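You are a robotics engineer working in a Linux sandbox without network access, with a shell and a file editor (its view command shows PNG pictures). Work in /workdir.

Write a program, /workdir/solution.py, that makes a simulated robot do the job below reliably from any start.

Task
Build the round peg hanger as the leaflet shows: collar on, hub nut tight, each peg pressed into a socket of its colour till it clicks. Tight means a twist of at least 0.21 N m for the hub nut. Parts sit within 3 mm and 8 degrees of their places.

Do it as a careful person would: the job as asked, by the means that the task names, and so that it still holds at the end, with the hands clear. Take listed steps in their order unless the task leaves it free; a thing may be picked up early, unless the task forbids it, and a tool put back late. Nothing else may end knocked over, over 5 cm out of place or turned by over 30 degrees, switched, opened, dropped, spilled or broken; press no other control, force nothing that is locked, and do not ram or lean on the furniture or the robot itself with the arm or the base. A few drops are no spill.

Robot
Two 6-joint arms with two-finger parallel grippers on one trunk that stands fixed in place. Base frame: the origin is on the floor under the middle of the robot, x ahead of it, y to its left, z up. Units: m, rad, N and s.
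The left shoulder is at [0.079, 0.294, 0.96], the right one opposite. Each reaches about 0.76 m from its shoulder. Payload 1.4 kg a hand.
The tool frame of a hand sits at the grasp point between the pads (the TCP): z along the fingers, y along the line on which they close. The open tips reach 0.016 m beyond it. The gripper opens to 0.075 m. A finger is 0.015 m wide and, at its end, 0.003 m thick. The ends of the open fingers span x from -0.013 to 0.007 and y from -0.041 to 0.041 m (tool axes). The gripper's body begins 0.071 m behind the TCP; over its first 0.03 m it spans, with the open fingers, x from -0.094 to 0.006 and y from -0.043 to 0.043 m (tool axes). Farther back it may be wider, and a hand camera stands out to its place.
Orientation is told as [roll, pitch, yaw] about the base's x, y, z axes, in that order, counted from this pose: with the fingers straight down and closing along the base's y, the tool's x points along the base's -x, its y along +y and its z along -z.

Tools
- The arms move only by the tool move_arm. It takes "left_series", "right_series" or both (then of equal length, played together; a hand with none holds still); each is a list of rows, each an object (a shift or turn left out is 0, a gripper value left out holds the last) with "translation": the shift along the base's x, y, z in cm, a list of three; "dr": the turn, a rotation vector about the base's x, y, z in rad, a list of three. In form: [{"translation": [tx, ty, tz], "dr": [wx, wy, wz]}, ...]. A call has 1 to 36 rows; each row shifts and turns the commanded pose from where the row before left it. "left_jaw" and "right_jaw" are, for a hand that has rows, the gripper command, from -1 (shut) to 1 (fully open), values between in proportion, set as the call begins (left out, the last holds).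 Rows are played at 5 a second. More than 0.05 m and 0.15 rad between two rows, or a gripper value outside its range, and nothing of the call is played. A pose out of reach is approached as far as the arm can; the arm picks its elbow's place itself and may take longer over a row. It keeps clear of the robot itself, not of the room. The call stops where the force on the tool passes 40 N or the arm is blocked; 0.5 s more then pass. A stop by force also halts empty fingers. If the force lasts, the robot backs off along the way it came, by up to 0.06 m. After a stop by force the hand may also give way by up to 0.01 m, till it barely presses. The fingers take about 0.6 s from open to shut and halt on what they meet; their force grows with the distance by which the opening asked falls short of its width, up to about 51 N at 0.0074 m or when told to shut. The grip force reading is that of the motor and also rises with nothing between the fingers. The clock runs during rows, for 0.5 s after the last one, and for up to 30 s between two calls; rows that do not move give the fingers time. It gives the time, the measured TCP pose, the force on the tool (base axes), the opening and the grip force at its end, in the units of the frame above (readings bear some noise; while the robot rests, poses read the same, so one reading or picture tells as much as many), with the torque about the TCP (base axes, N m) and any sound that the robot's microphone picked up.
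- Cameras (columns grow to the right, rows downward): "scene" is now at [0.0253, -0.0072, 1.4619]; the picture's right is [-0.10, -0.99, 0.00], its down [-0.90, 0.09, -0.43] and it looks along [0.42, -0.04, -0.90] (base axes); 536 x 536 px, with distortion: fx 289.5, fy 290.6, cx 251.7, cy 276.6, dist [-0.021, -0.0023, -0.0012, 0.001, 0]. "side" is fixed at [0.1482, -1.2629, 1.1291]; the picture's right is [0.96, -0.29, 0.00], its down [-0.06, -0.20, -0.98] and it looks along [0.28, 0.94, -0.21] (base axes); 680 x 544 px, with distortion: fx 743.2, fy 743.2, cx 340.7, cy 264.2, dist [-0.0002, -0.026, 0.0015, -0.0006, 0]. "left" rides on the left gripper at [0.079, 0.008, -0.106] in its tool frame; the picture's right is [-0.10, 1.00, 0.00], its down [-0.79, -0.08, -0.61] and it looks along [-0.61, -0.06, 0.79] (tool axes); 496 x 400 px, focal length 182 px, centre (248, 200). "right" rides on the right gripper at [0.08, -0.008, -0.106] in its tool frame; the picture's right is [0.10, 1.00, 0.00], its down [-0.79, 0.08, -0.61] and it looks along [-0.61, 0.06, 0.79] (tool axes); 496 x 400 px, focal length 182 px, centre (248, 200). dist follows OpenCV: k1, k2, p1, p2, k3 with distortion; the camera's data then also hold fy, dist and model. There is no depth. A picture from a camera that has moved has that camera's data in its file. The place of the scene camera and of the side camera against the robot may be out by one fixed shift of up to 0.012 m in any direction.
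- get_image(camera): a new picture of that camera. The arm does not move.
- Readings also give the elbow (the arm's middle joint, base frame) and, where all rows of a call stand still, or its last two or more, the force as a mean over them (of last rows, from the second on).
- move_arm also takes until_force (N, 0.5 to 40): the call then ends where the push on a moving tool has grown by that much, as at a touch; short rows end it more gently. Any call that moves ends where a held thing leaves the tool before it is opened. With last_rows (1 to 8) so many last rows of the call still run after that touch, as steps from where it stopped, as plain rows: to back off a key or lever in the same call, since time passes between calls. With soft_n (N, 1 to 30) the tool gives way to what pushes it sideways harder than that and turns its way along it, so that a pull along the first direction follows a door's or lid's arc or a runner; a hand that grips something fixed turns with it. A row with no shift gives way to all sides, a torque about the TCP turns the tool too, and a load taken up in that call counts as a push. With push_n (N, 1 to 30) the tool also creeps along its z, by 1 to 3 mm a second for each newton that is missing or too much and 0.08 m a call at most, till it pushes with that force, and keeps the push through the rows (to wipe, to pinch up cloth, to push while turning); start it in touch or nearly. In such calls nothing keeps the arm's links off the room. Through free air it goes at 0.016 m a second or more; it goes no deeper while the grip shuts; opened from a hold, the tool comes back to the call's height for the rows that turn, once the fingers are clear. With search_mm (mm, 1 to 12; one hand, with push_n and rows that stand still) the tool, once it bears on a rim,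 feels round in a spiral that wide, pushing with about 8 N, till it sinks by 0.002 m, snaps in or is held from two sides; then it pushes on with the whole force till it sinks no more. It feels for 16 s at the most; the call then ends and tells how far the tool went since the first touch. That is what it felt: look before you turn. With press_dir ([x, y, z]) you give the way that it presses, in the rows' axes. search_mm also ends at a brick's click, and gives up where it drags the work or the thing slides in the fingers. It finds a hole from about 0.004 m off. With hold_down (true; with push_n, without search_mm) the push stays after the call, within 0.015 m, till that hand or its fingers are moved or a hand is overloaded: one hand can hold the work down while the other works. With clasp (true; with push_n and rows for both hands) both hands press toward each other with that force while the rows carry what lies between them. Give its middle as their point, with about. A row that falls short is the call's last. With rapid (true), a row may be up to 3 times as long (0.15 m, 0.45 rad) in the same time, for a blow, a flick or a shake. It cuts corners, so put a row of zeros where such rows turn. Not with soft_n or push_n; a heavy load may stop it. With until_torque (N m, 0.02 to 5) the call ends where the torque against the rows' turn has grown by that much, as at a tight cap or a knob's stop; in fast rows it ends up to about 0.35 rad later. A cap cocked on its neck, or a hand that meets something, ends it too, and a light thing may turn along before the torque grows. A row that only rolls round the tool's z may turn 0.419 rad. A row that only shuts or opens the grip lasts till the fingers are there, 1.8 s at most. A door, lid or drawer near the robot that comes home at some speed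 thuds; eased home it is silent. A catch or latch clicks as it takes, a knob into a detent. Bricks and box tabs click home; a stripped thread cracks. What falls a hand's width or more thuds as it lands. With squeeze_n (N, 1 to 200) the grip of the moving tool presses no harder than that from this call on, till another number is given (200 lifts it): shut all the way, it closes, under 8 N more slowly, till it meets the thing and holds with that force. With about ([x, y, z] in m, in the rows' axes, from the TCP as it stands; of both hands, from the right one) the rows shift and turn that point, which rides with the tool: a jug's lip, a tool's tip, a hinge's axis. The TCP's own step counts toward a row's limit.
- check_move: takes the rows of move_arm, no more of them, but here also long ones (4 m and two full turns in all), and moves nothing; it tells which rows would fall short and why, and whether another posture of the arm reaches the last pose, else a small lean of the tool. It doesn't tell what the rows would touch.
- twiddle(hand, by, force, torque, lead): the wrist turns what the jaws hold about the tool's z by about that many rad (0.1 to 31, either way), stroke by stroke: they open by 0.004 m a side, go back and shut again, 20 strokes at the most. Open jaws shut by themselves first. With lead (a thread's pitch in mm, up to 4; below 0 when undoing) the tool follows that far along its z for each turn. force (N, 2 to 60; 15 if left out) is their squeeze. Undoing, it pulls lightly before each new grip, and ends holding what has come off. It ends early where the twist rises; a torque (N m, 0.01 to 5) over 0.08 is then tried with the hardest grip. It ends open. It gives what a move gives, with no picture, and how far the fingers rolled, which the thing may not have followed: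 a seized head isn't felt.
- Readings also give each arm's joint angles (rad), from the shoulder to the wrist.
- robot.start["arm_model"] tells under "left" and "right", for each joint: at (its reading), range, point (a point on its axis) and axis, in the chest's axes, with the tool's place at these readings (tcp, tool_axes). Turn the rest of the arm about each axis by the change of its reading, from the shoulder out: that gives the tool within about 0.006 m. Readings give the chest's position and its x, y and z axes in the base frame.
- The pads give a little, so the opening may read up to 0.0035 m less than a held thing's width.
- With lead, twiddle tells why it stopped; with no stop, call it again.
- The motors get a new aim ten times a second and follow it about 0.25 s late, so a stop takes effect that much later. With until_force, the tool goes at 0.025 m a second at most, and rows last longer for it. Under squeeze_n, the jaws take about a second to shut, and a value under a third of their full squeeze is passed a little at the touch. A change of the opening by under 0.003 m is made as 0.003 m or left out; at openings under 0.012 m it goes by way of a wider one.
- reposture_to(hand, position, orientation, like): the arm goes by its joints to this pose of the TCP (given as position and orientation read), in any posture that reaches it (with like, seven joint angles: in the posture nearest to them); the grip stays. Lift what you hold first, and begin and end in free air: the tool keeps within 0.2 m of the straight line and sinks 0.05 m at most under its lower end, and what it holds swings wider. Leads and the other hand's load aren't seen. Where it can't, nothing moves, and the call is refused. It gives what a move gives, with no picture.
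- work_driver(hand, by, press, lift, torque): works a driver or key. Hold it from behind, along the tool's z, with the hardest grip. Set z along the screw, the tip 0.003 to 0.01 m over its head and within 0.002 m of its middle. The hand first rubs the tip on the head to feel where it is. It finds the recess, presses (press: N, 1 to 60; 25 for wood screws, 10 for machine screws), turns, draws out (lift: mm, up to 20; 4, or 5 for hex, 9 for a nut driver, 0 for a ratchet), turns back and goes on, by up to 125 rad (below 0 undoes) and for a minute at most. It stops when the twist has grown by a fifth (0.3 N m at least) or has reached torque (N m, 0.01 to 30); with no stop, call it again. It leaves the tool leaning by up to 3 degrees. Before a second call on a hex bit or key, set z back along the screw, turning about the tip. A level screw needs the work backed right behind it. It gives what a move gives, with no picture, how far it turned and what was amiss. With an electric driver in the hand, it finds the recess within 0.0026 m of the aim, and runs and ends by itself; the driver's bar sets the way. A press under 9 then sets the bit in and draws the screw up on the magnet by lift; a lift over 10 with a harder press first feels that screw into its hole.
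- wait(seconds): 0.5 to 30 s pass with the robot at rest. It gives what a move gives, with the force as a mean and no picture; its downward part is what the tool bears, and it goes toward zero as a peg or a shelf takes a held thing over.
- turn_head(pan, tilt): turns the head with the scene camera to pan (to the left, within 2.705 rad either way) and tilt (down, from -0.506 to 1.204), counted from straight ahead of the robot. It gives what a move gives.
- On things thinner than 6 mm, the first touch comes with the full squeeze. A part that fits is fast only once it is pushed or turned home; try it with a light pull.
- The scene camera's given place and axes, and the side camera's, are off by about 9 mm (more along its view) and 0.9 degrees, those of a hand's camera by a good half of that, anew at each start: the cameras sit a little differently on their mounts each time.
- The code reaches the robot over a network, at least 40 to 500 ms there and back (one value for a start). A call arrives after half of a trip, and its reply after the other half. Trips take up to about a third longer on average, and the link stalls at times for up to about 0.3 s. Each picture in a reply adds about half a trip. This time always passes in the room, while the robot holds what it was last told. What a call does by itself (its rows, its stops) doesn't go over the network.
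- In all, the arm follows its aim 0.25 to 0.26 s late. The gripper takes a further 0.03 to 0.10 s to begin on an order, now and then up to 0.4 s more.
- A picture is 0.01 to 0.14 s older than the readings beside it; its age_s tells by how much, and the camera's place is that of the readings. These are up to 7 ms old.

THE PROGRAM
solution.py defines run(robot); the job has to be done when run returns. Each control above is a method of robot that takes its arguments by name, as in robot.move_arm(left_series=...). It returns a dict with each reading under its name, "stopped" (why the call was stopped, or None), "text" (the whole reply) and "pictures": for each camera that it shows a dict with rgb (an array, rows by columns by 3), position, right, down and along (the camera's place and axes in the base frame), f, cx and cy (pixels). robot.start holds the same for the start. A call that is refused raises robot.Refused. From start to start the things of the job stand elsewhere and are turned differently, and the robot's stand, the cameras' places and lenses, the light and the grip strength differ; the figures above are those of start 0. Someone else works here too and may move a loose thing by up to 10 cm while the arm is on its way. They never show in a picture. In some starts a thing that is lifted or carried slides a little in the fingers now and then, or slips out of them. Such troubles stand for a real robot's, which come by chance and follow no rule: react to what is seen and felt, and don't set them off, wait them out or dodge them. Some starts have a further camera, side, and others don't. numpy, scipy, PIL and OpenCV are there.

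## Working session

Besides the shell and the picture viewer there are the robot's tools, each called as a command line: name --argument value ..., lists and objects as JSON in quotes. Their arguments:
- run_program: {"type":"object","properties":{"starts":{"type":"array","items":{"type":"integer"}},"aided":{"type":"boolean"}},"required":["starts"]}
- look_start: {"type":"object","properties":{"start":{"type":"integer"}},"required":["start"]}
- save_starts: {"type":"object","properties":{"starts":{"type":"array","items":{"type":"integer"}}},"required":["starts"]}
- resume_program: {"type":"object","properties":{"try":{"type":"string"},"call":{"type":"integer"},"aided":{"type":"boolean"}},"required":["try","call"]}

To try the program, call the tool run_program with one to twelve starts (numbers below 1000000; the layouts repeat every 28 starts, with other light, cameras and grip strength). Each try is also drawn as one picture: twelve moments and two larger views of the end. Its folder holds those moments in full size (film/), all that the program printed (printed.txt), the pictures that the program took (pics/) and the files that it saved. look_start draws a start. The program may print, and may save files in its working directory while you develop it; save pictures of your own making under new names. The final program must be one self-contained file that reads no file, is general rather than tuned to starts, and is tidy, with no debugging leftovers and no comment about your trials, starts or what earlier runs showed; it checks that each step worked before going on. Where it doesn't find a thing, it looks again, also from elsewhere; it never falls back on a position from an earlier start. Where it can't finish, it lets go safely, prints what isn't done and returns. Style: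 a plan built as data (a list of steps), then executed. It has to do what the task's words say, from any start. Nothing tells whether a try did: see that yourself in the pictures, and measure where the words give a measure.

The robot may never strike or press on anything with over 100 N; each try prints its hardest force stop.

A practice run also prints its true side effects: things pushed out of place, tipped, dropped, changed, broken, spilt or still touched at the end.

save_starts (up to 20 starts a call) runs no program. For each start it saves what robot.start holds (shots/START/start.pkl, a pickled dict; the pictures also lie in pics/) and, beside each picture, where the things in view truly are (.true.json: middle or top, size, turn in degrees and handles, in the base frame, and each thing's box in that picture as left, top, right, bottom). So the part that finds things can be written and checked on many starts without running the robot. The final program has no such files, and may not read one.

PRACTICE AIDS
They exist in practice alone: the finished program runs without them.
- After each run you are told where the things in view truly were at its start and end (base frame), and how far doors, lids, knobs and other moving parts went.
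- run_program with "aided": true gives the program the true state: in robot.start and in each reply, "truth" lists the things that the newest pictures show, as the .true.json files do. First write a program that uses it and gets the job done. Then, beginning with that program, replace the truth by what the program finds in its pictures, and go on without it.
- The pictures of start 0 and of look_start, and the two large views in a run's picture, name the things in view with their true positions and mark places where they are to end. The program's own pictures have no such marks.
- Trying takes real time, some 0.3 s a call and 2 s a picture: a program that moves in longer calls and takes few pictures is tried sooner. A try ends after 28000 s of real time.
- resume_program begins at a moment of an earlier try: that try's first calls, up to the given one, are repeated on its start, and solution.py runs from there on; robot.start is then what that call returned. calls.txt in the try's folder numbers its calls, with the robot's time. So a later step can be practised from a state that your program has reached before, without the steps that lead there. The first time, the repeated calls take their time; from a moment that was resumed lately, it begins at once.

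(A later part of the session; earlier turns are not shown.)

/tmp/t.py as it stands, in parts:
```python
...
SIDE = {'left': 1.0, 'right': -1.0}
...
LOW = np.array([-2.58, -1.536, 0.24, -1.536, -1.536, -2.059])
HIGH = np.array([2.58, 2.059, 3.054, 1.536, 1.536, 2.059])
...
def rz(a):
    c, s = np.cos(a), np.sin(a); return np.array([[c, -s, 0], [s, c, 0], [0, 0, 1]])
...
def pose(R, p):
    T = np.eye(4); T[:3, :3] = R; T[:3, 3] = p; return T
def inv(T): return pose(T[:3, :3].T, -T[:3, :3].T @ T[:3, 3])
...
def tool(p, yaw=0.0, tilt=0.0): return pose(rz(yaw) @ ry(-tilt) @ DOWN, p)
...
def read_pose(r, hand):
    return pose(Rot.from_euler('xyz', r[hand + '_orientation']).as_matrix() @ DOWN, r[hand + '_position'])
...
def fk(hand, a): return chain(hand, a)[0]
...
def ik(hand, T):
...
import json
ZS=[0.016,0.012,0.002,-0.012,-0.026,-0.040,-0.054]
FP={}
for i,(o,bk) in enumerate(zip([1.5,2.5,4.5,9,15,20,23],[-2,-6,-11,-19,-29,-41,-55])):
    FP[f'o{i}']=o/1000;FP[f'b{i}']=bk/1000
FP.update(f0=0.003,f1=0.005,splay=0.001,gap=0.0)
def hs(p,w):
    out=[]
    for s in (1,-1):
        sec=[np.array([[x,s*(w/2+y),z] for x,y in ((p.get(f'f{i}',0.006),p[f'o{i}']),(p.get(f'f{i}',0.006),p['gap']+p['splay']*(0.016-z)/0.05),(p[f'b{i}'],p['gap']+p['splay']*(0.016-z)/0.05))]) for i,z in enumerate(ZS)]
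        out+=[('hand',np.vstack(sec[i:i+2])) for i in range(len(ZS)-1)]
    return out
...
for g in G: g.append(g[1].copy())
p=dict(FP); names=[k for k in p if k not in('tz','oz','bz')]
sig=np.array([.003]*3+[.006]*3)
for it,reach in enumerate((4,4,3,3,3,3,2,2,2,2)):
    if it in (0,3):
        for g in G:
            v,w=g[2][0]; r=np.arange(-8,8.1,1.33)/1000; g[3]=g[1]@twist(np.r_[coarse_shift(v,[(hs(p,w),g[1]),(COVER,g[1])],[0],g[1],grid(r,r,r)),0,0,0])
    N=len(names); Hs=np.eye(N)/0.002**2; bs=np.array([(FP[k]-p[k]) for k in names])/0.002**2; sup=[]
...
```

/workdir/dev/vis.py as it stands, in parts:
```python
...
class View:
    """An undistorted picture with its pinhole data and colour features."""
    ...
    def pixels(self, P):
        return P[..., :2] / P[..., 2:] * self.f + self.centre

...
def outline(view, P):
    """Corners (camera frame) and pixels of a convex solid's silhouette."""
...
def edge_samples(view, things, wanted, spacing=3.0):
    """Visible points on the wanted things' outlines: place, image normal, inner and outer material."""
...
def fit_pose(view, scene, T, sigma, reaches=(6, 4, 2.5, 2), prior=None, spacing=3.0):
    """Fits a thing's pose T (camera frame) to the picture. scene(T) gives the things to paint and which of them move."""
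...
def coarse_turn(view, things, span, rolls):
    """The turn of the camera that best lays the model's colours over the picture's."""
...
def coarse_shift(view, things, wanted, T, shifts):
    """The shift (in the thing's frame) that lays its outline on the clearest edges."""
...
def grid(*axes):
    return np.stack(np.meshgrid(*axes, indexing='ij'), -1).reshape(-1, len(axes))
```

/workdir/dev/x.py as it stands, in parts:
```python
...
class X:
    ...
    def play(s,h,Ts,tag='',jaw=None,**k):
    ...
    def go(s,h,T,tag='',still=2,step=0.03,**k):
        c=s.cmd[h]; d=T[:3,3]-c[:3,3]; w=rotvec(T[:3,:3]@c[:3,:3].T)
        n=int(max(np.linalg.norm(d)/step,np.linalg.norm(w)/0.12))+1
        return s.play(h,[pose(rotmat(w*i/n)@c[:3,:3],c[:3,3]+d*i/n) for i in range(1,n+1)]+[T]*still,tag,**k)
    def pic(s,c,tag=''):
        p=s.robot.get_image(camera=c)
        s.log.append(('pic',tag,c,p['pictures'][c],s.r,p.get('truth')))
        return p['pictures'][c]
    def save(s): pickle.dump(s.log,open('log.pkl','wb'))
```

View /workdir/v/a.png

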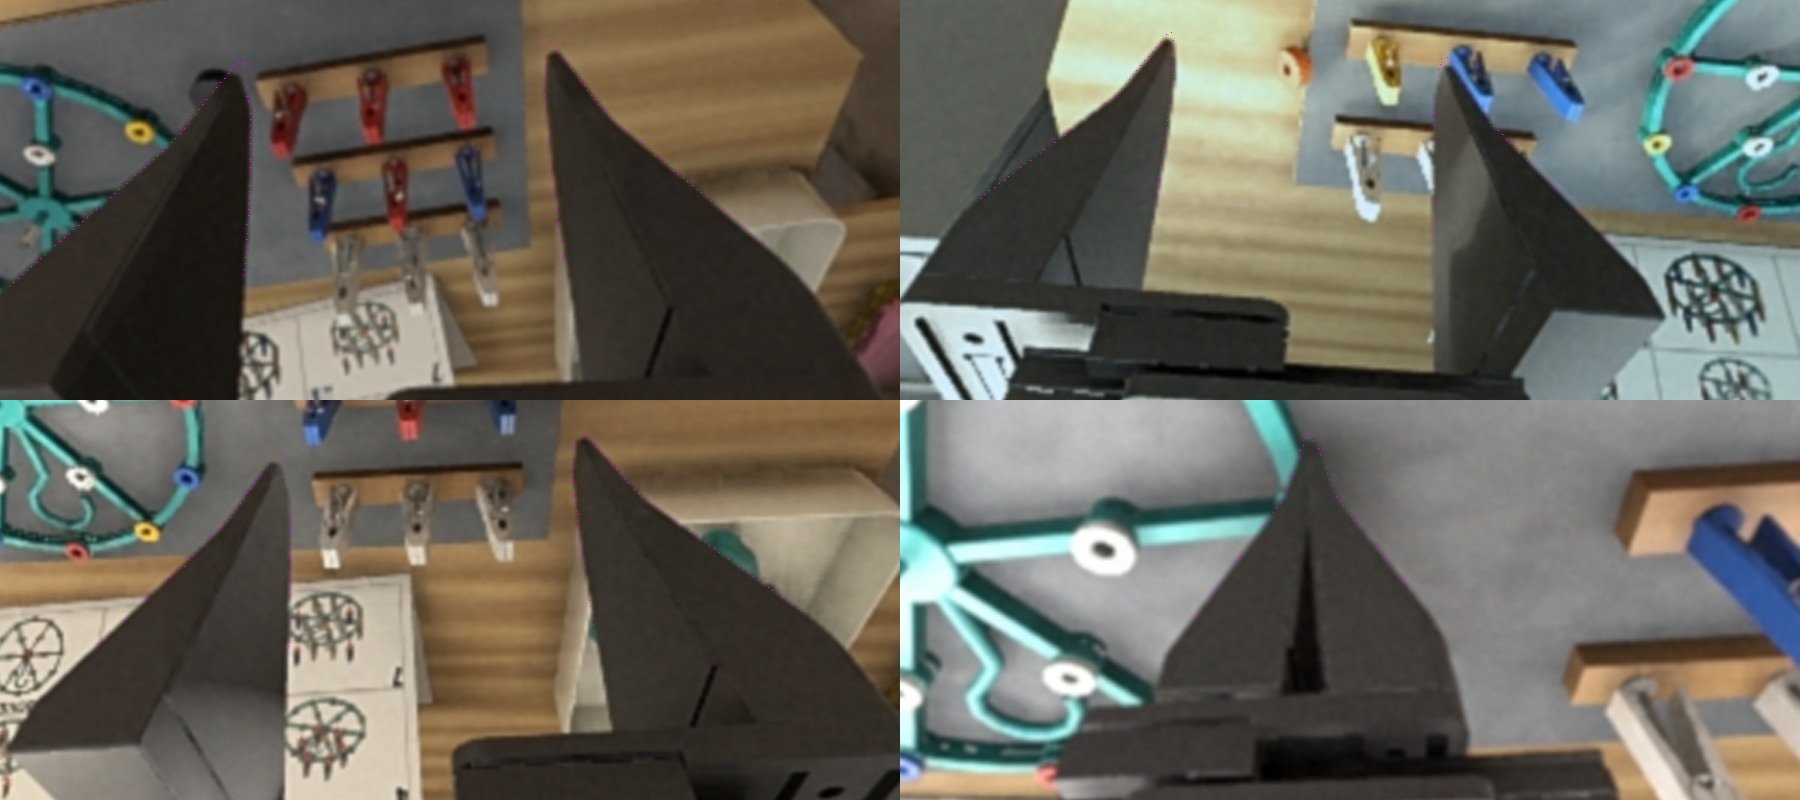

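```bash
cd /workdir; python3 - <<'E'
s=open('dev/fithand.py').read()
s=s.replace("np.arange(-8,8.1,1.33)","np.arange(-12,12.1,1.5)").replace("if it in (0,3):","if it in (0,4,8):").replace("(4,4,3,3,3,3,2,2,2,2)","(4,4,3,3,3,3,2,2,3,2,2,2,2,2)")
s=s.replace("[1.5,2.5,4.5,9,15,20,23],[-2,-6,-11,-19,-29,-41,-55]","[1.0,2,3.5,6,11,17,23],[1,-5,-12,-21,-30,-41,-55]")
s=s.replace("FP.update(f0=0.003,f1=0.005,splay=0.001,gap=0.0)","FP.update(f0=0.003,f1=0.005,splay=0.0,gap=0.0)")
s=s.replace("if k not in('tz','oz','bz')","if k not in('f0','b0','gap')")
s=s.replace("sig=np.array([.003]*3+[.006]*3)","sig=np.array([.0035]*3+[.006]*3)")
open('dev/fithand.py','w').write(s)
E
rm v/a.png; (cat dev/kin.py dev/vis.py dev/model0.py; sed '/^if __name__/,$d' dev/t1.py; cat dev/fithand.py) > /tmp/t.py; python3 /tmp/t.py | tail -5; python3 -c "
from PIL import Image
im=Image.open('/workdir/v/a.png'); W=Image.new('RGB',(1500,360))
for k,(x,y) in enumerate(((560,60),(1160,45),(280,470),(590,445),(1310,450))): W.paste(im.crop((x-50,y-30,x+50,y+90)).resize((300,360),Image.NEAREST),(k*300,0))
W.save('/workdir/v/a.png')"
```

```text
[0.85 0.91 0.86 0.9  0.88 0.92 0.89 0.85 0.9  0.87 0.87 0.81 0.89 0.58 0.93 0.92 0.82 0.78 0.78 0.83 0.89 0.68 0.91 0.87 0.83 0.89 0.86 0.93 0.93 0.94 0.9  0.93 0.9  0.82 0.85 0.84 0.93 0.85 0.9
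 0.9  0.77 0.9  0.91 0.93 0.91 0.89 0.79 0.91 0.53 0.79 0.88 0.64 0.77 0.94 0.9  0.95 0.86 0.89 0.86 0.92 0.88 0.96 0.88 0.96 0.88 0.96]
{'o0': 0.4, 'b0': 1.0, 'o1': 2.0, 'b1': -6.7, 'o2': 3.3, 'b2': -14.3, 'o3': 5.3, 'b3': -22.1, 'o4': 10.6, 'b4': -28.5, 'o5': 16.7, 'b5': -41.0, 'o6': 22.4, 'b6': -55.0, 'f0': 3.0, 'f1': 5.0, 'splay': -1.9, 'gap': 0.0}
left [-2.4399 -0.7125 -0.406  -0.8737  0.9216  0.3416] [3.7277 3.1189 4.1907 3.1932 1.4369 2.3992]
right [-0.6336  0.3908 -3.0879 -0.2426  0.4854  0.4339] [4.277  3.7578 4.28   2.5573 1.0708 1.8756]
```

View /workdir/v/a.png

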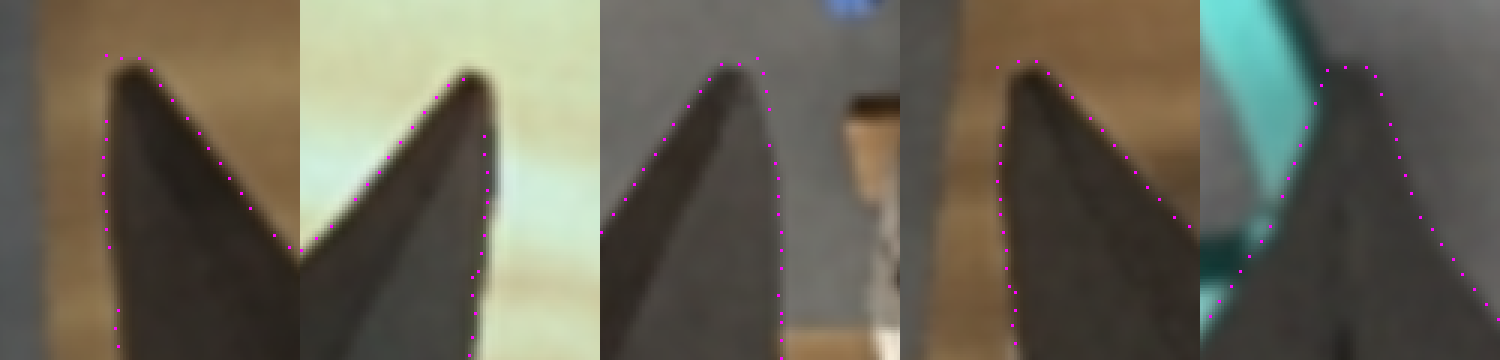

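```bash
cd /workdir; python3 - <<'E'
s=open('dev/fithand.py').read()
s=s.replace("[1.0,2,3.5,6,11,17,23],[1,-5,-12,-21,-30,-41,-55]","[1.0,2,3.5,6,11,17,23],[3.5,-4,-12,-20,-28,-41,-55]")
s=s.replace("FP.update(f0=0.003,f1=0.005,","FP.update(f0=0.0055,f1=0.007,").replace("p.get(f'f{i}',0.006)","p.get(f'f{i}',0.007)").replace("ZS=[0.016,","ZS=[0.0155,")
s=s.replace("if k not in('f0','b0','gap')","if k not in('f0','b0','f1')")
open('dev/fithand.py','w').write(s)
E
(cat dev/kin.py dev/vis.py dev/model0.py; sed '/^if __name__/,$d' dev/t1.py; cat dev/fithand.py) > /tmp/t.py; python3 /tmp/t.py | tail -3
cat > dev/e4.py <<'E'
def run(robot):
    x=X(robot); c=np.array([0.39,0.0,0]); d=np.radians; h='right'
    x.go('left',tool([0.25,0.35,0.95]))
    T=tool(c+[0.03,-0.03,0.86],0,d(20)); x.go(h,T); a=ik(h,T); x.pic(h,'start')
    for j in range(6):
        for dd in (0.07,0.03,0.0,-0.03,-0.07,-0.03,0.0,0.03):
            b=a.copy(); b[j]+=dd
            x.play(h,[fk(h,b)]*3,'joint'); x.pic(h,f'j{j}')
    for p,yaw,tilt in (([0,0,0.88],0,0),([0,0,0.88],90,0),([0,0,0.88],-60,0),([0.05,0.05,0.86],0,30),([0.05,0.05,0.86],90,30),([0.1,0.1,0.86],45,50),([-0.1,0.1,0.86],90,50),([-0.05,-0.2,0.9],0,0),([-0.05,-0.2,0.9],90,20),([0.1,-0.25,0.92],0,20),([0,-0.1,0.9],0,-15)):
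        T=tool(c+p,d(yaw),d(tilt)); b=ik(h,T)
        if b is None or (b<LOW).any() or (b>HIGH).any(): print('skip',p); continue
        x.go(h,T); x.pic(h,'pose')
    # press on the mat with shut fingers
    x.go(h,tool(c+[0.0,-0.165,0.86],d(20),d(15)),jaw=-1); x.pic(h,'press')
    for z in (0.80,0.775,0.765,0.755,0.745,0.735,0.725,0.745,0.765,0.80):
        r=x.go(h,tool(c+[0.0,-0.165,z],d(20),d(15)),step=0.01); x.pic(h,'press'); print(z,r['right_position'],r['right_wrist_force'])
        if r['stopped']: break
    x.save()
E
cat dev/kin.py dev/x.py dev/e4.py > solution.py
```

```text
{'o0': 0.2, 'b0': 3.5, 'o1': 1.4, 'b1': -3.7, 'o2': 3.4, 'b2': -12.8, 'o3': 5.6, 'b3': -22.2, 'o4': 11.1, 'b4': -30.1, 'o5': 17.1, 'b5': -41.0, 'o6': 22.8, 'b6': -55.0, 'f0': 5.5, 'f1': 7.0, 'splay': -0.4, 'gap': -0.8}
left [-1.626  -0.7226  0.9727 -1.1548  0.3638  0.374 ] [3.6752 3.1101 4.099  3.4621 1.4918 2.5588]
right [ 0.1116  0.3338 -1.7238  0.0586 -0.1362  0.3089] [4.4713 3.6818 4.372  2.7952 1.1559 2.1387]
```

run_program --starts '[35]'

```text
start 35: the program ran to its end; ended at 147 s after 141 calls; force stops 0; side effects: none; picture: runs/007_start35/film.png
truly, at the start (base frame, m): hub collar middle [0.278, 0.168, 0.756], turned -90.0 degrees; hub nut middle [0.526, -0.396, 0.754], turned -3.0 degrees; hanger peg middle [0.315, 0.222, 0.785], turned -90.0 degrees; hanger peg middle [0.315, -0.277, 0.785], turned -90.0 degrees; hanger peg middle [0.395, 0.332, 0.785], turned -90.0 degrees; hanger peg middle [0.315, 0.277, 0.785], turned -90.0 degrees; hanger peg middle [0.315, -0.332, 0.785], turned -90.0 degrees; hanger peg middle [0.395, 0.222, 0.785], turned -90.0 degrees; hanger peg middle [0.315, 0.332, 0.785], turned -90.0 degrees; hanger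 peg middle [0.315, -0.222, 0.785], turned -90.0 degrees; hanger peg middle [0.395, -0.277, 0.785], turned -90.0 degrees; hanger peg middle [0.395, 0.277, 0.785], turned -90.0 degrees; hanger peg middle [0.395, -0.332, 0.785], turned -90.0 degrees; hanger peg middle [0.395, -0.222, 0.785], turned -90.0 degrees; large hanger peg middle [0.475, 0.222, 0.792], turned -90.0 degrees; large hanger peg middle [0.475, 0.277, 0.792], turned -90.0 degrees
truly, at the end (base frame, m): hub collar middle [0.278, 0.168, 0.756], turned -90.0 degrees; hub nut middle [0.526, -0.396, 0.754], turned -3.0 degrees; hanger peg middle [0.315, 0.222, 0.785], turned -90.0 degrees; hanger peg middle [0.315, -0.277, 0.785], turned -90.0 degrees; hanger peg middle [0.395, 0.332, 0.785], turned -90.0 degrees; hanger peg middle [0.315, 0.277, 0.785], turned -90.0 degrees; hanger peg middle [0.315, -0.332, 0.785], turned -90.0 degrees; hanger peg middle [0.395, 0.222, 0.785], turned -90.0 degrees; hanger peg middle [0.315, 0.332, 0.785], turned -90.0 degrees; hanger peg middle [0.315, -0.222, 0.785], turned -90.0 degrees; hanger peg middle [0.395, -0.277, 0.785], turned -90.0 degrees; hanger peg middle [0.395, 0.277, 0.785], turned -90.0 degrees; hanger peg middle [0.395, -0.332, 0.785], turned -90.0 degrees; hanger peg middle [0.395, -0.222, 0.785], turned -90.0 degrees; large hanger peg middle [0.475, 0.222, 0.792], turned -90.0 degrees; large hanger peg middle [0.475, 0.277, 0.792], turned -90.0 degrees
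skip [0, -0.1, 0.9]
0.8 [0.3905, -0.1654, 0.8045] [1.0, 0.0, 2.0]
0.775 [0.3918, -0.1651, 0.7807] [0.2, 0.0, 3.7]
0.765 [0.3923, -0.1648, 0.7711] [1.1, 0.1, 2.7]
0.755 [0.3925, -0.1645, 0.7635] [-0.9, -1.4, 5.8]
0.745 [0.3926, -0.1649, 0.7631] [-1.3, -1.3, 12.3]
0.735 [0.3924, -0.1649, 0.7626] [-4.6, -1.1, 19.5]
0.725 [0.3925, -0.1649, 0.7621] [-8.3, -2.6, 27.6]
0.745 [0.3924, -0.1647, 0.763] [-2.2, -0.8, 13.0]
0.765 [0.3925, -0.165, 0.7641] [3.9, 0.2, -1.6]
0.8 [0.3854, -0.1678, 0.7952] [-0.2, 0.4, -2.7]
```

```bash
cd /workdir; cat > dev/model.py <<'E'
def disc(radius, z0, z1, x=0.0, y=0.0, sides=16):
    a = np.arange(sides) * 2 * np.pi / sides
    return np.array([[x + radius * np.cos(t), y + radius * np.sin(t), z] for z in (z0, z1) for t in a])


def box(x0, x1, y0, y1, z0, z1):
    return grid([x0, x1], [y0, y1], [z0, z1]).astype(float)


def shifted(p):
    return pose(np.eye(3), p)


# The work frame lies on the mat under the hub; x points away from the robot.
TABLE_Z, RACK_Z, HUB_Z, SOCKET_Z, STUD_Z = -0.008, 0.012, 0.012, 0.0155, 0.0435
MAT_HALF = (0.149, 0.379)
SOCKETS = ([(('red', 'yellow', 'blue')[i % 3], rz(np.radians(30 * i)) @ [0.128, 0, 0] + [0, 0, SOCKET_Z]) for i in range(12)]
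           + [('white', rz(np.radians(30 + 60 * i)) @ [0.068, 0, 0] + [0, 0, SOCKET_Z]) for i in range(6)])
RACK_ROWS = (-0.075, 0.005, 0.085)
RACK_HOLES = [np.array([x, s * y, RACK_Z]) for s in (1, -1) for x in RACK_ROWS for y in (0.222, 0.277, 0.332)]
STEM = 0.010


def fixture_solids():
    x, y = MAT_HALF
    solids = [('wood', box(-x - 0.025, x + 0.03, -y - 0.05, y + 0.03, TABLE_Z, TABLE_Z)), ('mat', box(-x, x, -y, y, 0, 0))]
    solids += [('wood', box(row - 0.0118, row + 0.0118, s * 0.2003, s * 0.3537, 0, RACK_Z)) for s in (1, -1) for row in RACK_ROWS]
    a = np.linspace(0, 2 * np.pi, 37)
    solids += [('teal', np.array([[r * np.cos(t), r * np.sin(t), z] for t in a[i:i + 2] for r in (0.1246, 0.132) for z in (0, 0.0102)]))
               for i in range(36)]
    solids += [('teal', box(0, 0.128, -0.0031, 0.0031, 0, 0.010) @ rz(np.radians(30 + 60 * i)).T) for i in range(6)]
    solids += [('teal', disc(0.0177, 0, HUB_Z, sides=24))]
    solids += [('teal', disc(0.0089, 0, 0.0145, *p[:2])) for _, p in SOCKETS]
    solids += [(colour, disc(0.0092, 0.0148, SOCKET_Z, *p[:2])) for colour, p in SOCKETS]
    solids += [('hole', disc(0.0032, SOCKET_Z, SOCKET_Z, *p[:2], sides=10)) for _, p in SOCKETS]
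    return solids


def peg_solids(colour, stem=True):
    """A peg about the seat of its flange; its legs spread along y."""
    k = 1.25 if colour == 'white' else 1.0

    def slab(points):
        return np.array([[x * k, y * k, z * k] for x in (-0.0058, 0.0058) for y, z in points])
    solids = [disc(0.0028, -STEM, 0, sides=10)] if stem else []
    solids += [disc(0.0062, 0, 0.002, sides=12), disc(0.002, 0, 0.035 * k, sides=6)]
    solids += [slab([(s * 0.0066, 0.033), (s * 0.0098, 0.0045), (s * 0.008, 0.0045), (0, 0.036)]) for s in (1, -1)]
    solids += [slab([(s * y, z) for s in (1, -1) for y, z in ((0.0036, 0.060), (0.0066, 0.0445), (0.0066, 0.033))])]
    return [(colour, points) for points in solids]


FIXTURE = fixture_solids()
STUD = [('teal', disc(0.004, HUB_Z, 0.026, sides=12)), ('steel', disc(0.004, 0.026, STUD_Z, sides=12))]
# Sections of a finger: z, front x, back x, thickness.
FINGER = np.array([[15.5, 5.5, 3.5, 0.2], [12, 7, -3.7, 1.4], [2, 7, -12.8, 3.4], [-12, 7, -22.2, 5.6], [-26, 7, -30.1, 11.1],
                   [-40, 7, -41, 17.1], [-54, 7, -55, 22.8]]) / 1000
HAND_BODY = [('unknown', box(-0.094, 0.009, -0.08, 0.08, -0.1, -0.050))]


def finger_solids(width):
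    solids = []
    for s in (1, -1):
        cuts = [np.array([[x, s * (width / 2 + y), z] for x, y in ((front, thick), (front, -0.001), (back, -0.001))])
                for z, front, back, thick in FINGER]
        solids += [('hand', np.vstack(cuts[i:i + 2])) for i in range(len(cuts) - 1)]
    return solids


def fit_mount(view, width, mount):
    """The tool's pose in the hand camera's frame, from the fingers' outline."""
    fingers = finger_solids(width)

    def scene(T):
        return [(fingers, T), (HAND_BODY, T)], [0]
    steps = np.arange(-0.0135, 0.014, 0.0015)
    start = mount @ shifted(coarse_shift(view, *scene(mount), mount, grid(steps, steps, steps)))
    return fit_pose(view, scene, start, [0.004] * 3 + [0.002] * 3, (3, 2.5, 2, 2), prior=mount, spacing=2.0)[:2]
E
cat > dev/t2.py <<'E'
import pickle,glob,time,sys,json
from PIL import Image
np.set_printoptions(precision=1,suppress=True,linewidth=200)
def draw(view,things,wanted,sc=2):
    im=cv2.resize(view.rgb,None,fx=sc,fy=sc,interpolation=cv2.INTER_CUBIC).clip(0,255).astype(np.uint8)
    P,n,a,b=edge_samples(view,things,wanted,2.0)
    for u,v in (view.pixels(P)+0.5)*sc-0.5: im[int(round(v)),int(round(u))]=(255,0,255)
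    return im
COL=dict(zip(range(18),[dict(r='red',b='blue',w='white',y='yellow')[c] for c in 'rrrbrbwwwyyybbywww']))
PS={c:peg_solids(c,False) for c in set(COL.values())}
def scene_of(H=None,w=0.075):
    def scene(T):
        c=inv(T)[:3,3]; ups=[(STUD,np.zeros(3))]+[(PS[COL[i]],RACK_HOLES[i]) for i in COL]
        th=[(FIXTURE,T)]+[(S,T@shifted(o)) for S,o in sorted(ups,key=lambda q:-np.linalg.norm(q[1][:2]-c[:2]))]
        n=len(th)
        if H is not None: th+=[(finger_solids(w),H),(HAND_BODY,H)]
        return th,range(n)
    return scene
def analyse(path,c):
    L=pickle.load(open(path,'rb')); H={}; out=[]; cmd=None
    for e in L:
        if e[0]=='move': cmd=e[3]; continue
        if e[2] not in SIDE: continue
        h=e[2]; r=e[4]; v=View(e[3]); w=r[h+'_width']
        if h not in H: H[h],s=fit_mount(v,w,inv(v.told)@read_pose(r,h)); print('mount',s,(inv(H[h])[:3,3])*1000)
        W=shifted(c); T=H[h]@inv(read_pose(r,h))@W; sc=scene_of(H[h],w)
        T1=pose(coarse_turn(v,sc(T)[0],0.12,[-0.05,0,0.05]),[0,0,0])@T
        T2,sup,info,n=fit_pose(v,sc,T1,[1]*6,(8,6,4,2.5,2,2))
        E=W@inv(T2)@H[h]; T0=read_pose(r,h); am=ik(h,T0); at=ik(h,E)
        out.append((e[1],h,cmd,T0,E,sup,r))
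        print(e[1],round(sup,2),'m-c',(am-ik(h,cmd))*1000,'t-m',(at-am)*1000,'xyz',(E[:3,3]-T0[:3,3])*1000)
    return out
if __name__=='__main__':
    pickle.dump(analyse(sys.argv[1],eval(sys.argv[2])),open(sys.argv[1]+'.an','wb'))
E
cat dev/kin.py dev/vis.py dev/model.py dev/t2.py > /tmp/t.py; python3 /tmp/t.py runs/007_start35/log.pkl "[0.39,0,0.748]" | sed 's/  */ /g; s/\.[0-9] / /g; s/\. / /g'
```

```text
mount 0.8950617283950617 [ 78 -9 -102.5]
start 0.82 m-c [ -2 -20 39 -14 10 4.6] t-m [ -5 -15 31 -23 11 -31.7] xyz [-1 -0 -1.4]
j0 0.77 m-c [ -1 -16 28 -14 2 1.9] t-m [ -4 -13 29 -22 10 -32.4] xyz [-1 -0 -1.7]
j0 0.78 m-c [ 6 -15 28 -14 3 -0.1] t-m [ 0 -13 30 -23 10 -32.3] xyz [-3 1 -1.7]
j0 0 m-c [ 6 -14 25 -12 1 -1.4] t-m [ -0 -15 31 -24 11 -31.5] xyz [-3 1 -1.3]
j0 0 m-c [ 5 -14 24 -14 1 -0.4] t-m [ -1 -16 32 -24 13 -31.9] xyz [-3 1 -1.1]
j0 0 m-c [ 4 -14 25 -14 1 0.3] t-m [ -2 -15 29 -22 13 -32.1] xyz [-2 1 -1.1]
j0 0 m-c [ -4 -13 20 -12 1 -0.4] t-m [ -7 -16 32 -24 12 -32.1] xyz [-1 -1 -1.2]
j0 0 m-c [ -3 -15 12 -6 0 -0.4] t-m [ -5 -13 29 -23 11 -32.3] xyz [-1 -0 -1.5]
j0 0 m-c [ -3 -12 7 -0 1 -0.2] t-m [ -5 -13 29 -22 10 -34.2] xyz [-1 -0 -1.8]
j1 0.78 m-c [ 7 -18 5 -0 -0 -2.5] t-m [ -0 -15 32 -26 12 -31.8] xyz [-3 1 -1.5]
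j1 0.79 m-c [ 4 0 14 -9 1 -0.5] t-m [ 0 -14 33 -24 9 -33.8] xyz [-3 0 -1.9]
j1 0 m-c [ 4 7 14 -1 1 -0.1] t-m [ -0 -14 31 -23 9 -34.1] xyz [-3 0 -1.8]
j1 0.81 m-c [ 5 16 12 -4 0 -1.8] t-m [ -1 -14 30 -23 11 -32.5] xyz [-2 0 -1.7]
j1 0 m-c [ 4 10 10 -4 -0 -2.6] t-m [ -0 -15 31 -23 12 -31.6] xyz [-3 1 -1.7]
j1 0 m-c [ 6 -12 10 -1 -0 -3.3] t-m [ -2 -15 30 -22 11 -32.5] xyz [-2 0 -1.3]
j1 0 m-c [ 4 -15 11 -4 0 -1.9] t-m [ -0 -15 30 -23 10 -33.8] xyz [-2 1 -1.2]
j1 0.78 m-c [ 4 -9 8 -1 -1 -3.3] t-m [ -1 -15 33 -26 12 -31.7] xyz [-3 1 -1.6]
j2 0.78 m-c [ 4 16 -2 -4 0 -1.3] t-m [ -1 -13 31 -25 10 -33.7] xyz [-2 0 -1.9]
j2 0.78 m-c [ 4 13 18 -2 0 -1 ] t-m [ -1 -13 32 -25 10 -34.2] xyz [-2 0 -2.1]
j2 0.79 m-c [ 3 8 10 -2 1 -1.8] t-m [ 0 -13 30 -23 9 -33.4] xyz [-3 1 -1.9]
j2 0.81 m-c [ 3 9 6 2 0 -2.1] t-m [ -0 -14 31 -23 10 -33.3] xyz [-3 1 -1.7]
j2 0 m-c [ 5 8 10 3 0 -2.7] t-m [ -2 -14 32 -25 10 -32.8] xyz [-2 0 -1.9]
j2 0.81 m-c [ 6 8 -5 0 -0 -3.7] t-m [ -3 -13 31 -24 10 -31.7] xyz [-2 0 -1.8]
j2 0.82 m-c [ 6 9 -12 1 -0 -3.2] t-m [ -4 -15 32 -24 11 -32 ] xyz [-2 -0 -1.6]
j2 0.79 m-c [ 5 5 0 3 1 -2.9] t-m [ -3 -15 32 -25 9 -34.5] xyz [-2 0 -1.7]
j3 0.79 m-c [ 4 4 14 -2 0 -2.6] t-m [ -2 -14 31 -24 10 -34.6] xyz [-2 0 -2 ]
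j3 0.79 m-c [ 2 5 7 11 1 -3.4] t-m [ 0 -14 32 -25 9 -34.1] xyz [-3 1 -1.9]
j3 0.79 m-c [ 3 4 3 13 0 -4.4] t-m [ -0 -13 31 -24 10 -33.4] xyz [-3 1 -1.8]
j3 0.81 m-c [ 2 5 2 6 0 -3.8] t-m [ -0 -15 31 -23 10 -33.7] xyz [-3 1 -1.4]
j3 0 m-c [ 0 5 2 7 1 -2.6] t-m [ 1 -14 31 -23 8 -33.8] xyz [-3 1 -1.5]
j3 0 m-c [ 2 5 2 -7 -0 -4.1] t-m [ -1 -14 30 -23 10 -32.2] xyz [-2 0 -1.4]
j3 0.81 m-c [ 0 5 1 -6 1 -1.9] t-m [ 0 -14 31 -24 9 -34.1] xyz [-3 1 -1.6]
j3 0 m-c [ 0 5 1 -5 0 -2.1] t-m [ -0 -14 30 -23 10 -33.9] xyz [-3 1 -1.7]
j4 0 m-c [ 1 4 1 9 -7 0 ] t-m [ -0 -14 31 -23 9 -33.1] xyz [-2 0 -1.7]
j4 0.81 m-c [ 2 4 1 9 2 -0.8] t-m [ -2 -13 30 -22 12 -32.4] xyz [-2 0 -1.8]
j4 0.81 m-c [ 2 4 2 1 6 -0.7] t-m [ -2 -14 31 -24 12 -32.2] xyz [-2 0 -1.8]
j4 0.81 m-c [ 2 4 3 1 6 -1.3] t-m [ -2 -14 31 -25 11 -31.7] xyz [-2 0 -1.7]
j4 0 m-c [ 3 3 4 1 6 -1.9] t-m [ -3 -14 32 -26 10 -32.3] xyz [-1 -0 -2.1]
j4 0 m-c [ 4 3 3 0 -11 -2 ] t-m [ -4 -14 31 -24 10 -32 ] xyz [-1 -0 -1.7]
j4 0 m-c [ 2 4 1 1 -6 -0.4] t-m [ -2 -14 32 -24 9 -33.8] xyz [-2 -0 -1.9]
j4 0 m-c [ 3 3 2 1 -8 -1.3] t-m [ -3 -14 31 -24 9 -33.2] xyz [-2 0 -1.7]
j5 0 m-c [ 2 3 2 1 3 -11.7] t-m [ -2 -13 31 -24 12 -32.7] xyz [-2 0 -1.9]
j5 0.81 m-c [1 4 0 3 3 9.1] t-m [ -1 -15 32 -25 11 -31 ] xyz [-2 0 -1.9]
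j5 0 m-c [1 4 0 2 4 6.7] t-m [ -1 -15 32 -25 10 -32.1] xyz [-2 0 -1.7]
j5 0 m-c [1 4 2 0 2 8.2] t-m [ -1 -14 30 -22 11 -32.1] xyz [-2 0 -1.5]
j5 0 m-c [ 0 4 1 2 4 12.3] t-m [ -0 -14 31 -24 9 -31.7] xyz [-2 1 -1.5]
j5 0.81 m-c [ 0 4 1 1 2 -1.5] t-m [ -1 -14 31 -23 11 -34.3] xyz [-3 0 -1.6]
j5 0 m-c [ 1 3 1 1 2 -7.3] t-m [ -1 -14 32 -24 11 -34 ] xyz [-2 0 -1.7]
j5 0 m-c [ 0 4 1 1 2 -5.9] t-m [ -1 -15 32 -24 11 -33.5] xyz [-3 0 -1.7]
pose 0.79 m-c [ -6 -16 18 -7 -7 6 ] t-m [ -5 -23 49 -36 6 -35.3] xyz [-0 -0 -2.2]
pose 0.83 m-c [-3 8 2 -0 -3 -5.3] t-m [ -2 -17 45 -33 -1 -40.3] xyz [-2 -2 -3.8]
pose 0.79 m-c [ 3 8 5 -3 -2 8.6] t-m [ 1 -20 42 -36 7 -37.6] xyz [-1 1 -1.4]
pose 0.74 m-c [-4 -8 2 0 8 -2.1] t-m [ -3 -13 35 -28 10 -32.5] xyz [-1 -0 -3 ]
pose 0.86 m-c [ 0 -19 28 -17 -2 -6.7] t-m [ 1 -17 37 -25 -3 -31.1] xyz [-3 -1 -1.7]
pose 0.86 m-c [-4 -2 -0 1 9 11 ] t-m [ -4 -13 35 -25 7 -22.7] xyz [-3 -3 -2.1]
pose 0.83 m-c [ 2 17 -14 -9 -15 -10.3] t-m [ -0 -6 19 -8 -4 -24.7] xyz [-2 -3 -2.7]
pose 0.78 m-c [ 4 -21 16 -2 7 4.6] t-m [ -6 -18 24 -22 14 -27 ] xyz [-1 1 -0.4]
pose 0.75 m-c [ 4 2 -4 1 -11 -6.5] t-m [ -4 -19 21 -17 4 -29.7] xyz [-2 -1 0.2]
pose 0.85 m-c [ -0 -18 17 -4 11 15.4] t-m [ -5 -25 35 -26 16 -30.3] xyz [-2 1 1 ]
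press 0.77 m-c [ 0 6 4 -2 -7 -3.3] t-m [ -9 -15 22 -16 11 -29.1] xyz [-1 -1 0 ]
press 0.74 m-c [ 1 -17 7 -1 -6 -4.8] t-m [-10 -15 22 -17 10 -27.7] xyz [-1 -1 0.6]
press 0.76 m-c [ 0 -17 1 4 -6 -4.2] t-m [ -9 -14 22 -18 10 -28 ] xyz [-1 -1 0.5]
press 0.74 m-c [ 0 -17 -1 7 -6 -4.4] t-m [ -9 -15 23 -19 10 -27.8] xyz [-2 -1 0.7]
press 0.73 m-c [ 1 -22 -5 18 -6 -5 ] t-m [-10 -16 25 -20 10 -27.3] xyz [-2 -1 1 ]
press 0.72 m-c [ 0 -50 -10 51 -6 -4.8] t-m [ -9 -17 25 -19 10 -27.3] xyz [-2 -1 1.4]
press 0.72 m-c [ 1 -79 -12 82 -8 -5 ] t-m [-10 -18 24 -17 12 -27.4] xyz [-1 -1 1.9]
press 0.72 m-c [ 1 -108 -15 113 -9 -5.8] t-m [ -9 -21 25 -17 12 -26.5] xyz [-2 -1 2.4]
press 0.72 m-c [ 0 -50 -9 50 -6 -3.6] t-m [ -9 -17 24 -18 10 -28.5] xyz [-1 -1 1.5]
press 0.72 m-c [ -0 1 3 -17 -6 -2.8] t-m [ -9 -13 22 -18 10 -29.1] xyz [-2 -1 0.5]
press 0.74 m-c [ 0 3 17 -8 -7 -3.7] t-m [-10 -14 24 -19 12 -28.1] xyz [-2 -1 0 ]
```

```bash
cd /workdir && ls . dev runs && wc -l dev/*.py
```

```text
.:
dev
mont.py
pics
runs
shots
solution.py
start0
v

dev:
centres.json
e2.py
e3.py
e4.py
fithand.py
fitmodel.py
kin.py
model.py
model0.py
par.json
t1.py
t2.py
vis.py
x.py

runs:
003_start21
004_start3
005_start14
006_start42
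007_start35
   16 dev/e2.py
   24 dev/e3.py
   18 dev/e4.py
   60 dev/fithand.py
   55 dev/fitmodel.py
   51 dev/kin.py
   77 dev/model.py
   45 dev/model0.py
   34 dev/t1.py
   34 dev/t2.py
  231 dev/vis.py
   29 dev/x.py
  674 total
```

```bash
cd /workdir && cat dev/kin.py dev/x.py
```

```text
import numpy as np
from scipy.spatial.transform import Rotation as Rot
DOWN = np.diag([-1.0, 1.0, -1.0])
SIDE = {'left': 1.0, 'right': -1.0}
UPPER, FORE, FORE_BEND = 0.264, np.hypot(0.245, 0.06), np.arctan2(0.06, 0.245)
WRIST = 0.074
TOOL = np.array([0.044, 0.0, 0.1663])
LOW = np.array([-2.58, -1.536, 0.24, -1.536, -1.536, -2.059])
HIGH = np.array([2.58, 2.059, 3.054, 1.536, 1.536, 2.059])
def rx(a):
    c, s = np.cos(a), np.sin(a); return np.array([[1, 0, 0], [0, c, -s], [0, s, c]])
def ry(a):
    c, s = np.cos(a), np.sin(a); return np.array([[c, 0, s], [0, 1, 0], [-s, 0, c]])
def rz(a):
    c, s = np.cos(a), np.sin(a); return np.array([[c, -s, 0], [s, c, 0], [0, 0, 1]])
def rotvec(R): return Rot.from_matrix(R).as_rotvec()
def rotmat(w): return Rot.from_rotvec(w).as_matrix()
def pose(R, p):
    T = np.eye(4); T[:3, :3] = R; T[:3, 3] = p; return T
def inv(T): return pose(T[:3, :3].T, -T[:3, :3].T @ T[:3, 3])
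def apply(T, P): return np.asarray(P) @ T[:3, :3].T + T[:3, 3]
def tool(p, yaw=0.0, tilt=0.0): return pose(rz(yaw) @ ry(-tilt) @ DOWN, p)
def joints(r, hand):
    q = r[hand + '_joint angles']; s = SIDE[hand]
    return np.array([-s * q[0], q[1], q[3], q[4], s * (q[5] - np.pi / 2), s * q[6]])
def read_pose(r, hand):
    return pose(Rot.from_euler('xyz', r[hand + '_orientation']).as_matrix() @ DOWN, r[hand + '_position'])
def chain(hand, a):
    A = rz(a[0]); base = np.array([0.06, 0.3 * SIDE[hand], 0.96])
    sh = base + A @ [0.02, 0, 0]
    el = sh + A @ ry(a[1]) @ [0, 0, UPPER]
    j4 = el + A @ ry(a[1] + a[2] - FORE_BEND) @ [0, 0, FORE]
    B = A @ ry(a[1] + a[2] + a[3] - np.pi)
    w = j4 + B @ [0, 0, -WRIST]
    C = B @ rx(a[4]); R = C @ rz(a[5]) @ DOWN
    pts = np.array([base, sh, el, j4, w, w]); y = A[:, 1]
    return pose(R, w + R @ TOOL), pts, np.array([A[:, 2], y, y, y, B[:, 0], C[:, 2]])
def fk(hand, a): return chain(hand, a)[0]
def jac(hand, a):
    T, pts, ax = chain(hand, a)
    return np.vstack([np.cross(ax, T[:3, 3] - pts).T, ax.T])
def ik(hand, T):
    R = T[:3, :3]; w = T[:3, 3] - R @ TOOL - [0.06, 0.3 * SIDE[hand], 0.96]
    a1 = np.arctan2(w[1], w[0]); M = rz(-a1) @ R @ DOWN
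    a5 = np.arcsin(np.clip(-M[1, 2], -1, 1)); p = np.arctan2(M[0, 2], M[2, 2]); a6 = np.arctan2(M[1, 0], M[1, 1])
    r = np.hypot(w[0], w[1]) - 0.02 + WRIST * np.sin(p); z = w[2] + WRIST * np.cos(p)
    c = (r * r + z * z - UPPER ** 2 - FORE ** 2) / (2 * UPPER * FORE)
    if abs(c) > 1: return None
    e = np.arccos(c); a2 = np.arctan2(r, z) - np.arctan2(FORE * np.sin(e), UPPER + FORE * c)
    a3 = e + FORE_BEND
    return np.array([a1, a2, a3, p + np.pi - a2 - a3, a5, a6])
import pickle
class X:
    def __init__(s,robot):
        s.robot=robot; s.r=robot.start; s.log=[]; s.cmd={h:read_pose(s.r,h) for h in SIDE}
    def rows(s,h,Ts):
        rows=[];c=s.cmd[h]
        for T in Ts:
            rows.append({'translation':list((T[:3,3]-c[:3,3])*100),'dr':list(rotvec(T[:3,:3]@c[:3,:3].T))}); c=T
        s.cmd[h]=c
        return rows
    def play(s,h,Ts,tag='',jaw=None,**k):
        if jaw is not None: k[h+'_jaw']=jaw
        rows=s.rows(h,Ts)
        for i in range(0,len(rows),36):
            s.r=r=s.robot.move_arm(**{h+'_series':rows[i:i+36]},**k)
        s.log.append(('move',tag,h,s.cmd[h].copy(),r))
        for key in r:
            if 'reach' in key: print('!!',r[key])
        if r['stopped']: print('STOP',r['stopped'])
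        return r
    def go(s,h,T,tag='',still=2,step=0.03,**k):
        c=s.cmd[h]; d=T[:3,3]-c[:3,3]; w=rotvec(T[:3,:3]@c[:3,:3].T)
        n=int(max(np.linalg.norm(d)/step,np.linalg.norm(w)/0.12))+1
        return s.play(h,[pose(rotmat(w*i/n)@c[:3,:3],c[:3,3]+d*i/n) for i in range(1,n+1)]+[T]*still,tag,**k)
    def pic(s,c,tag=''):
        p=s.robot.get_image(camera=c)
        s.log.append(('pic',tag,c,p['pictures'][c],s.r,p.get('truth')))
        return p['pictures'][c]
    def save(s): pickle.dump(s.log,open('log.pkl','wb'))
```

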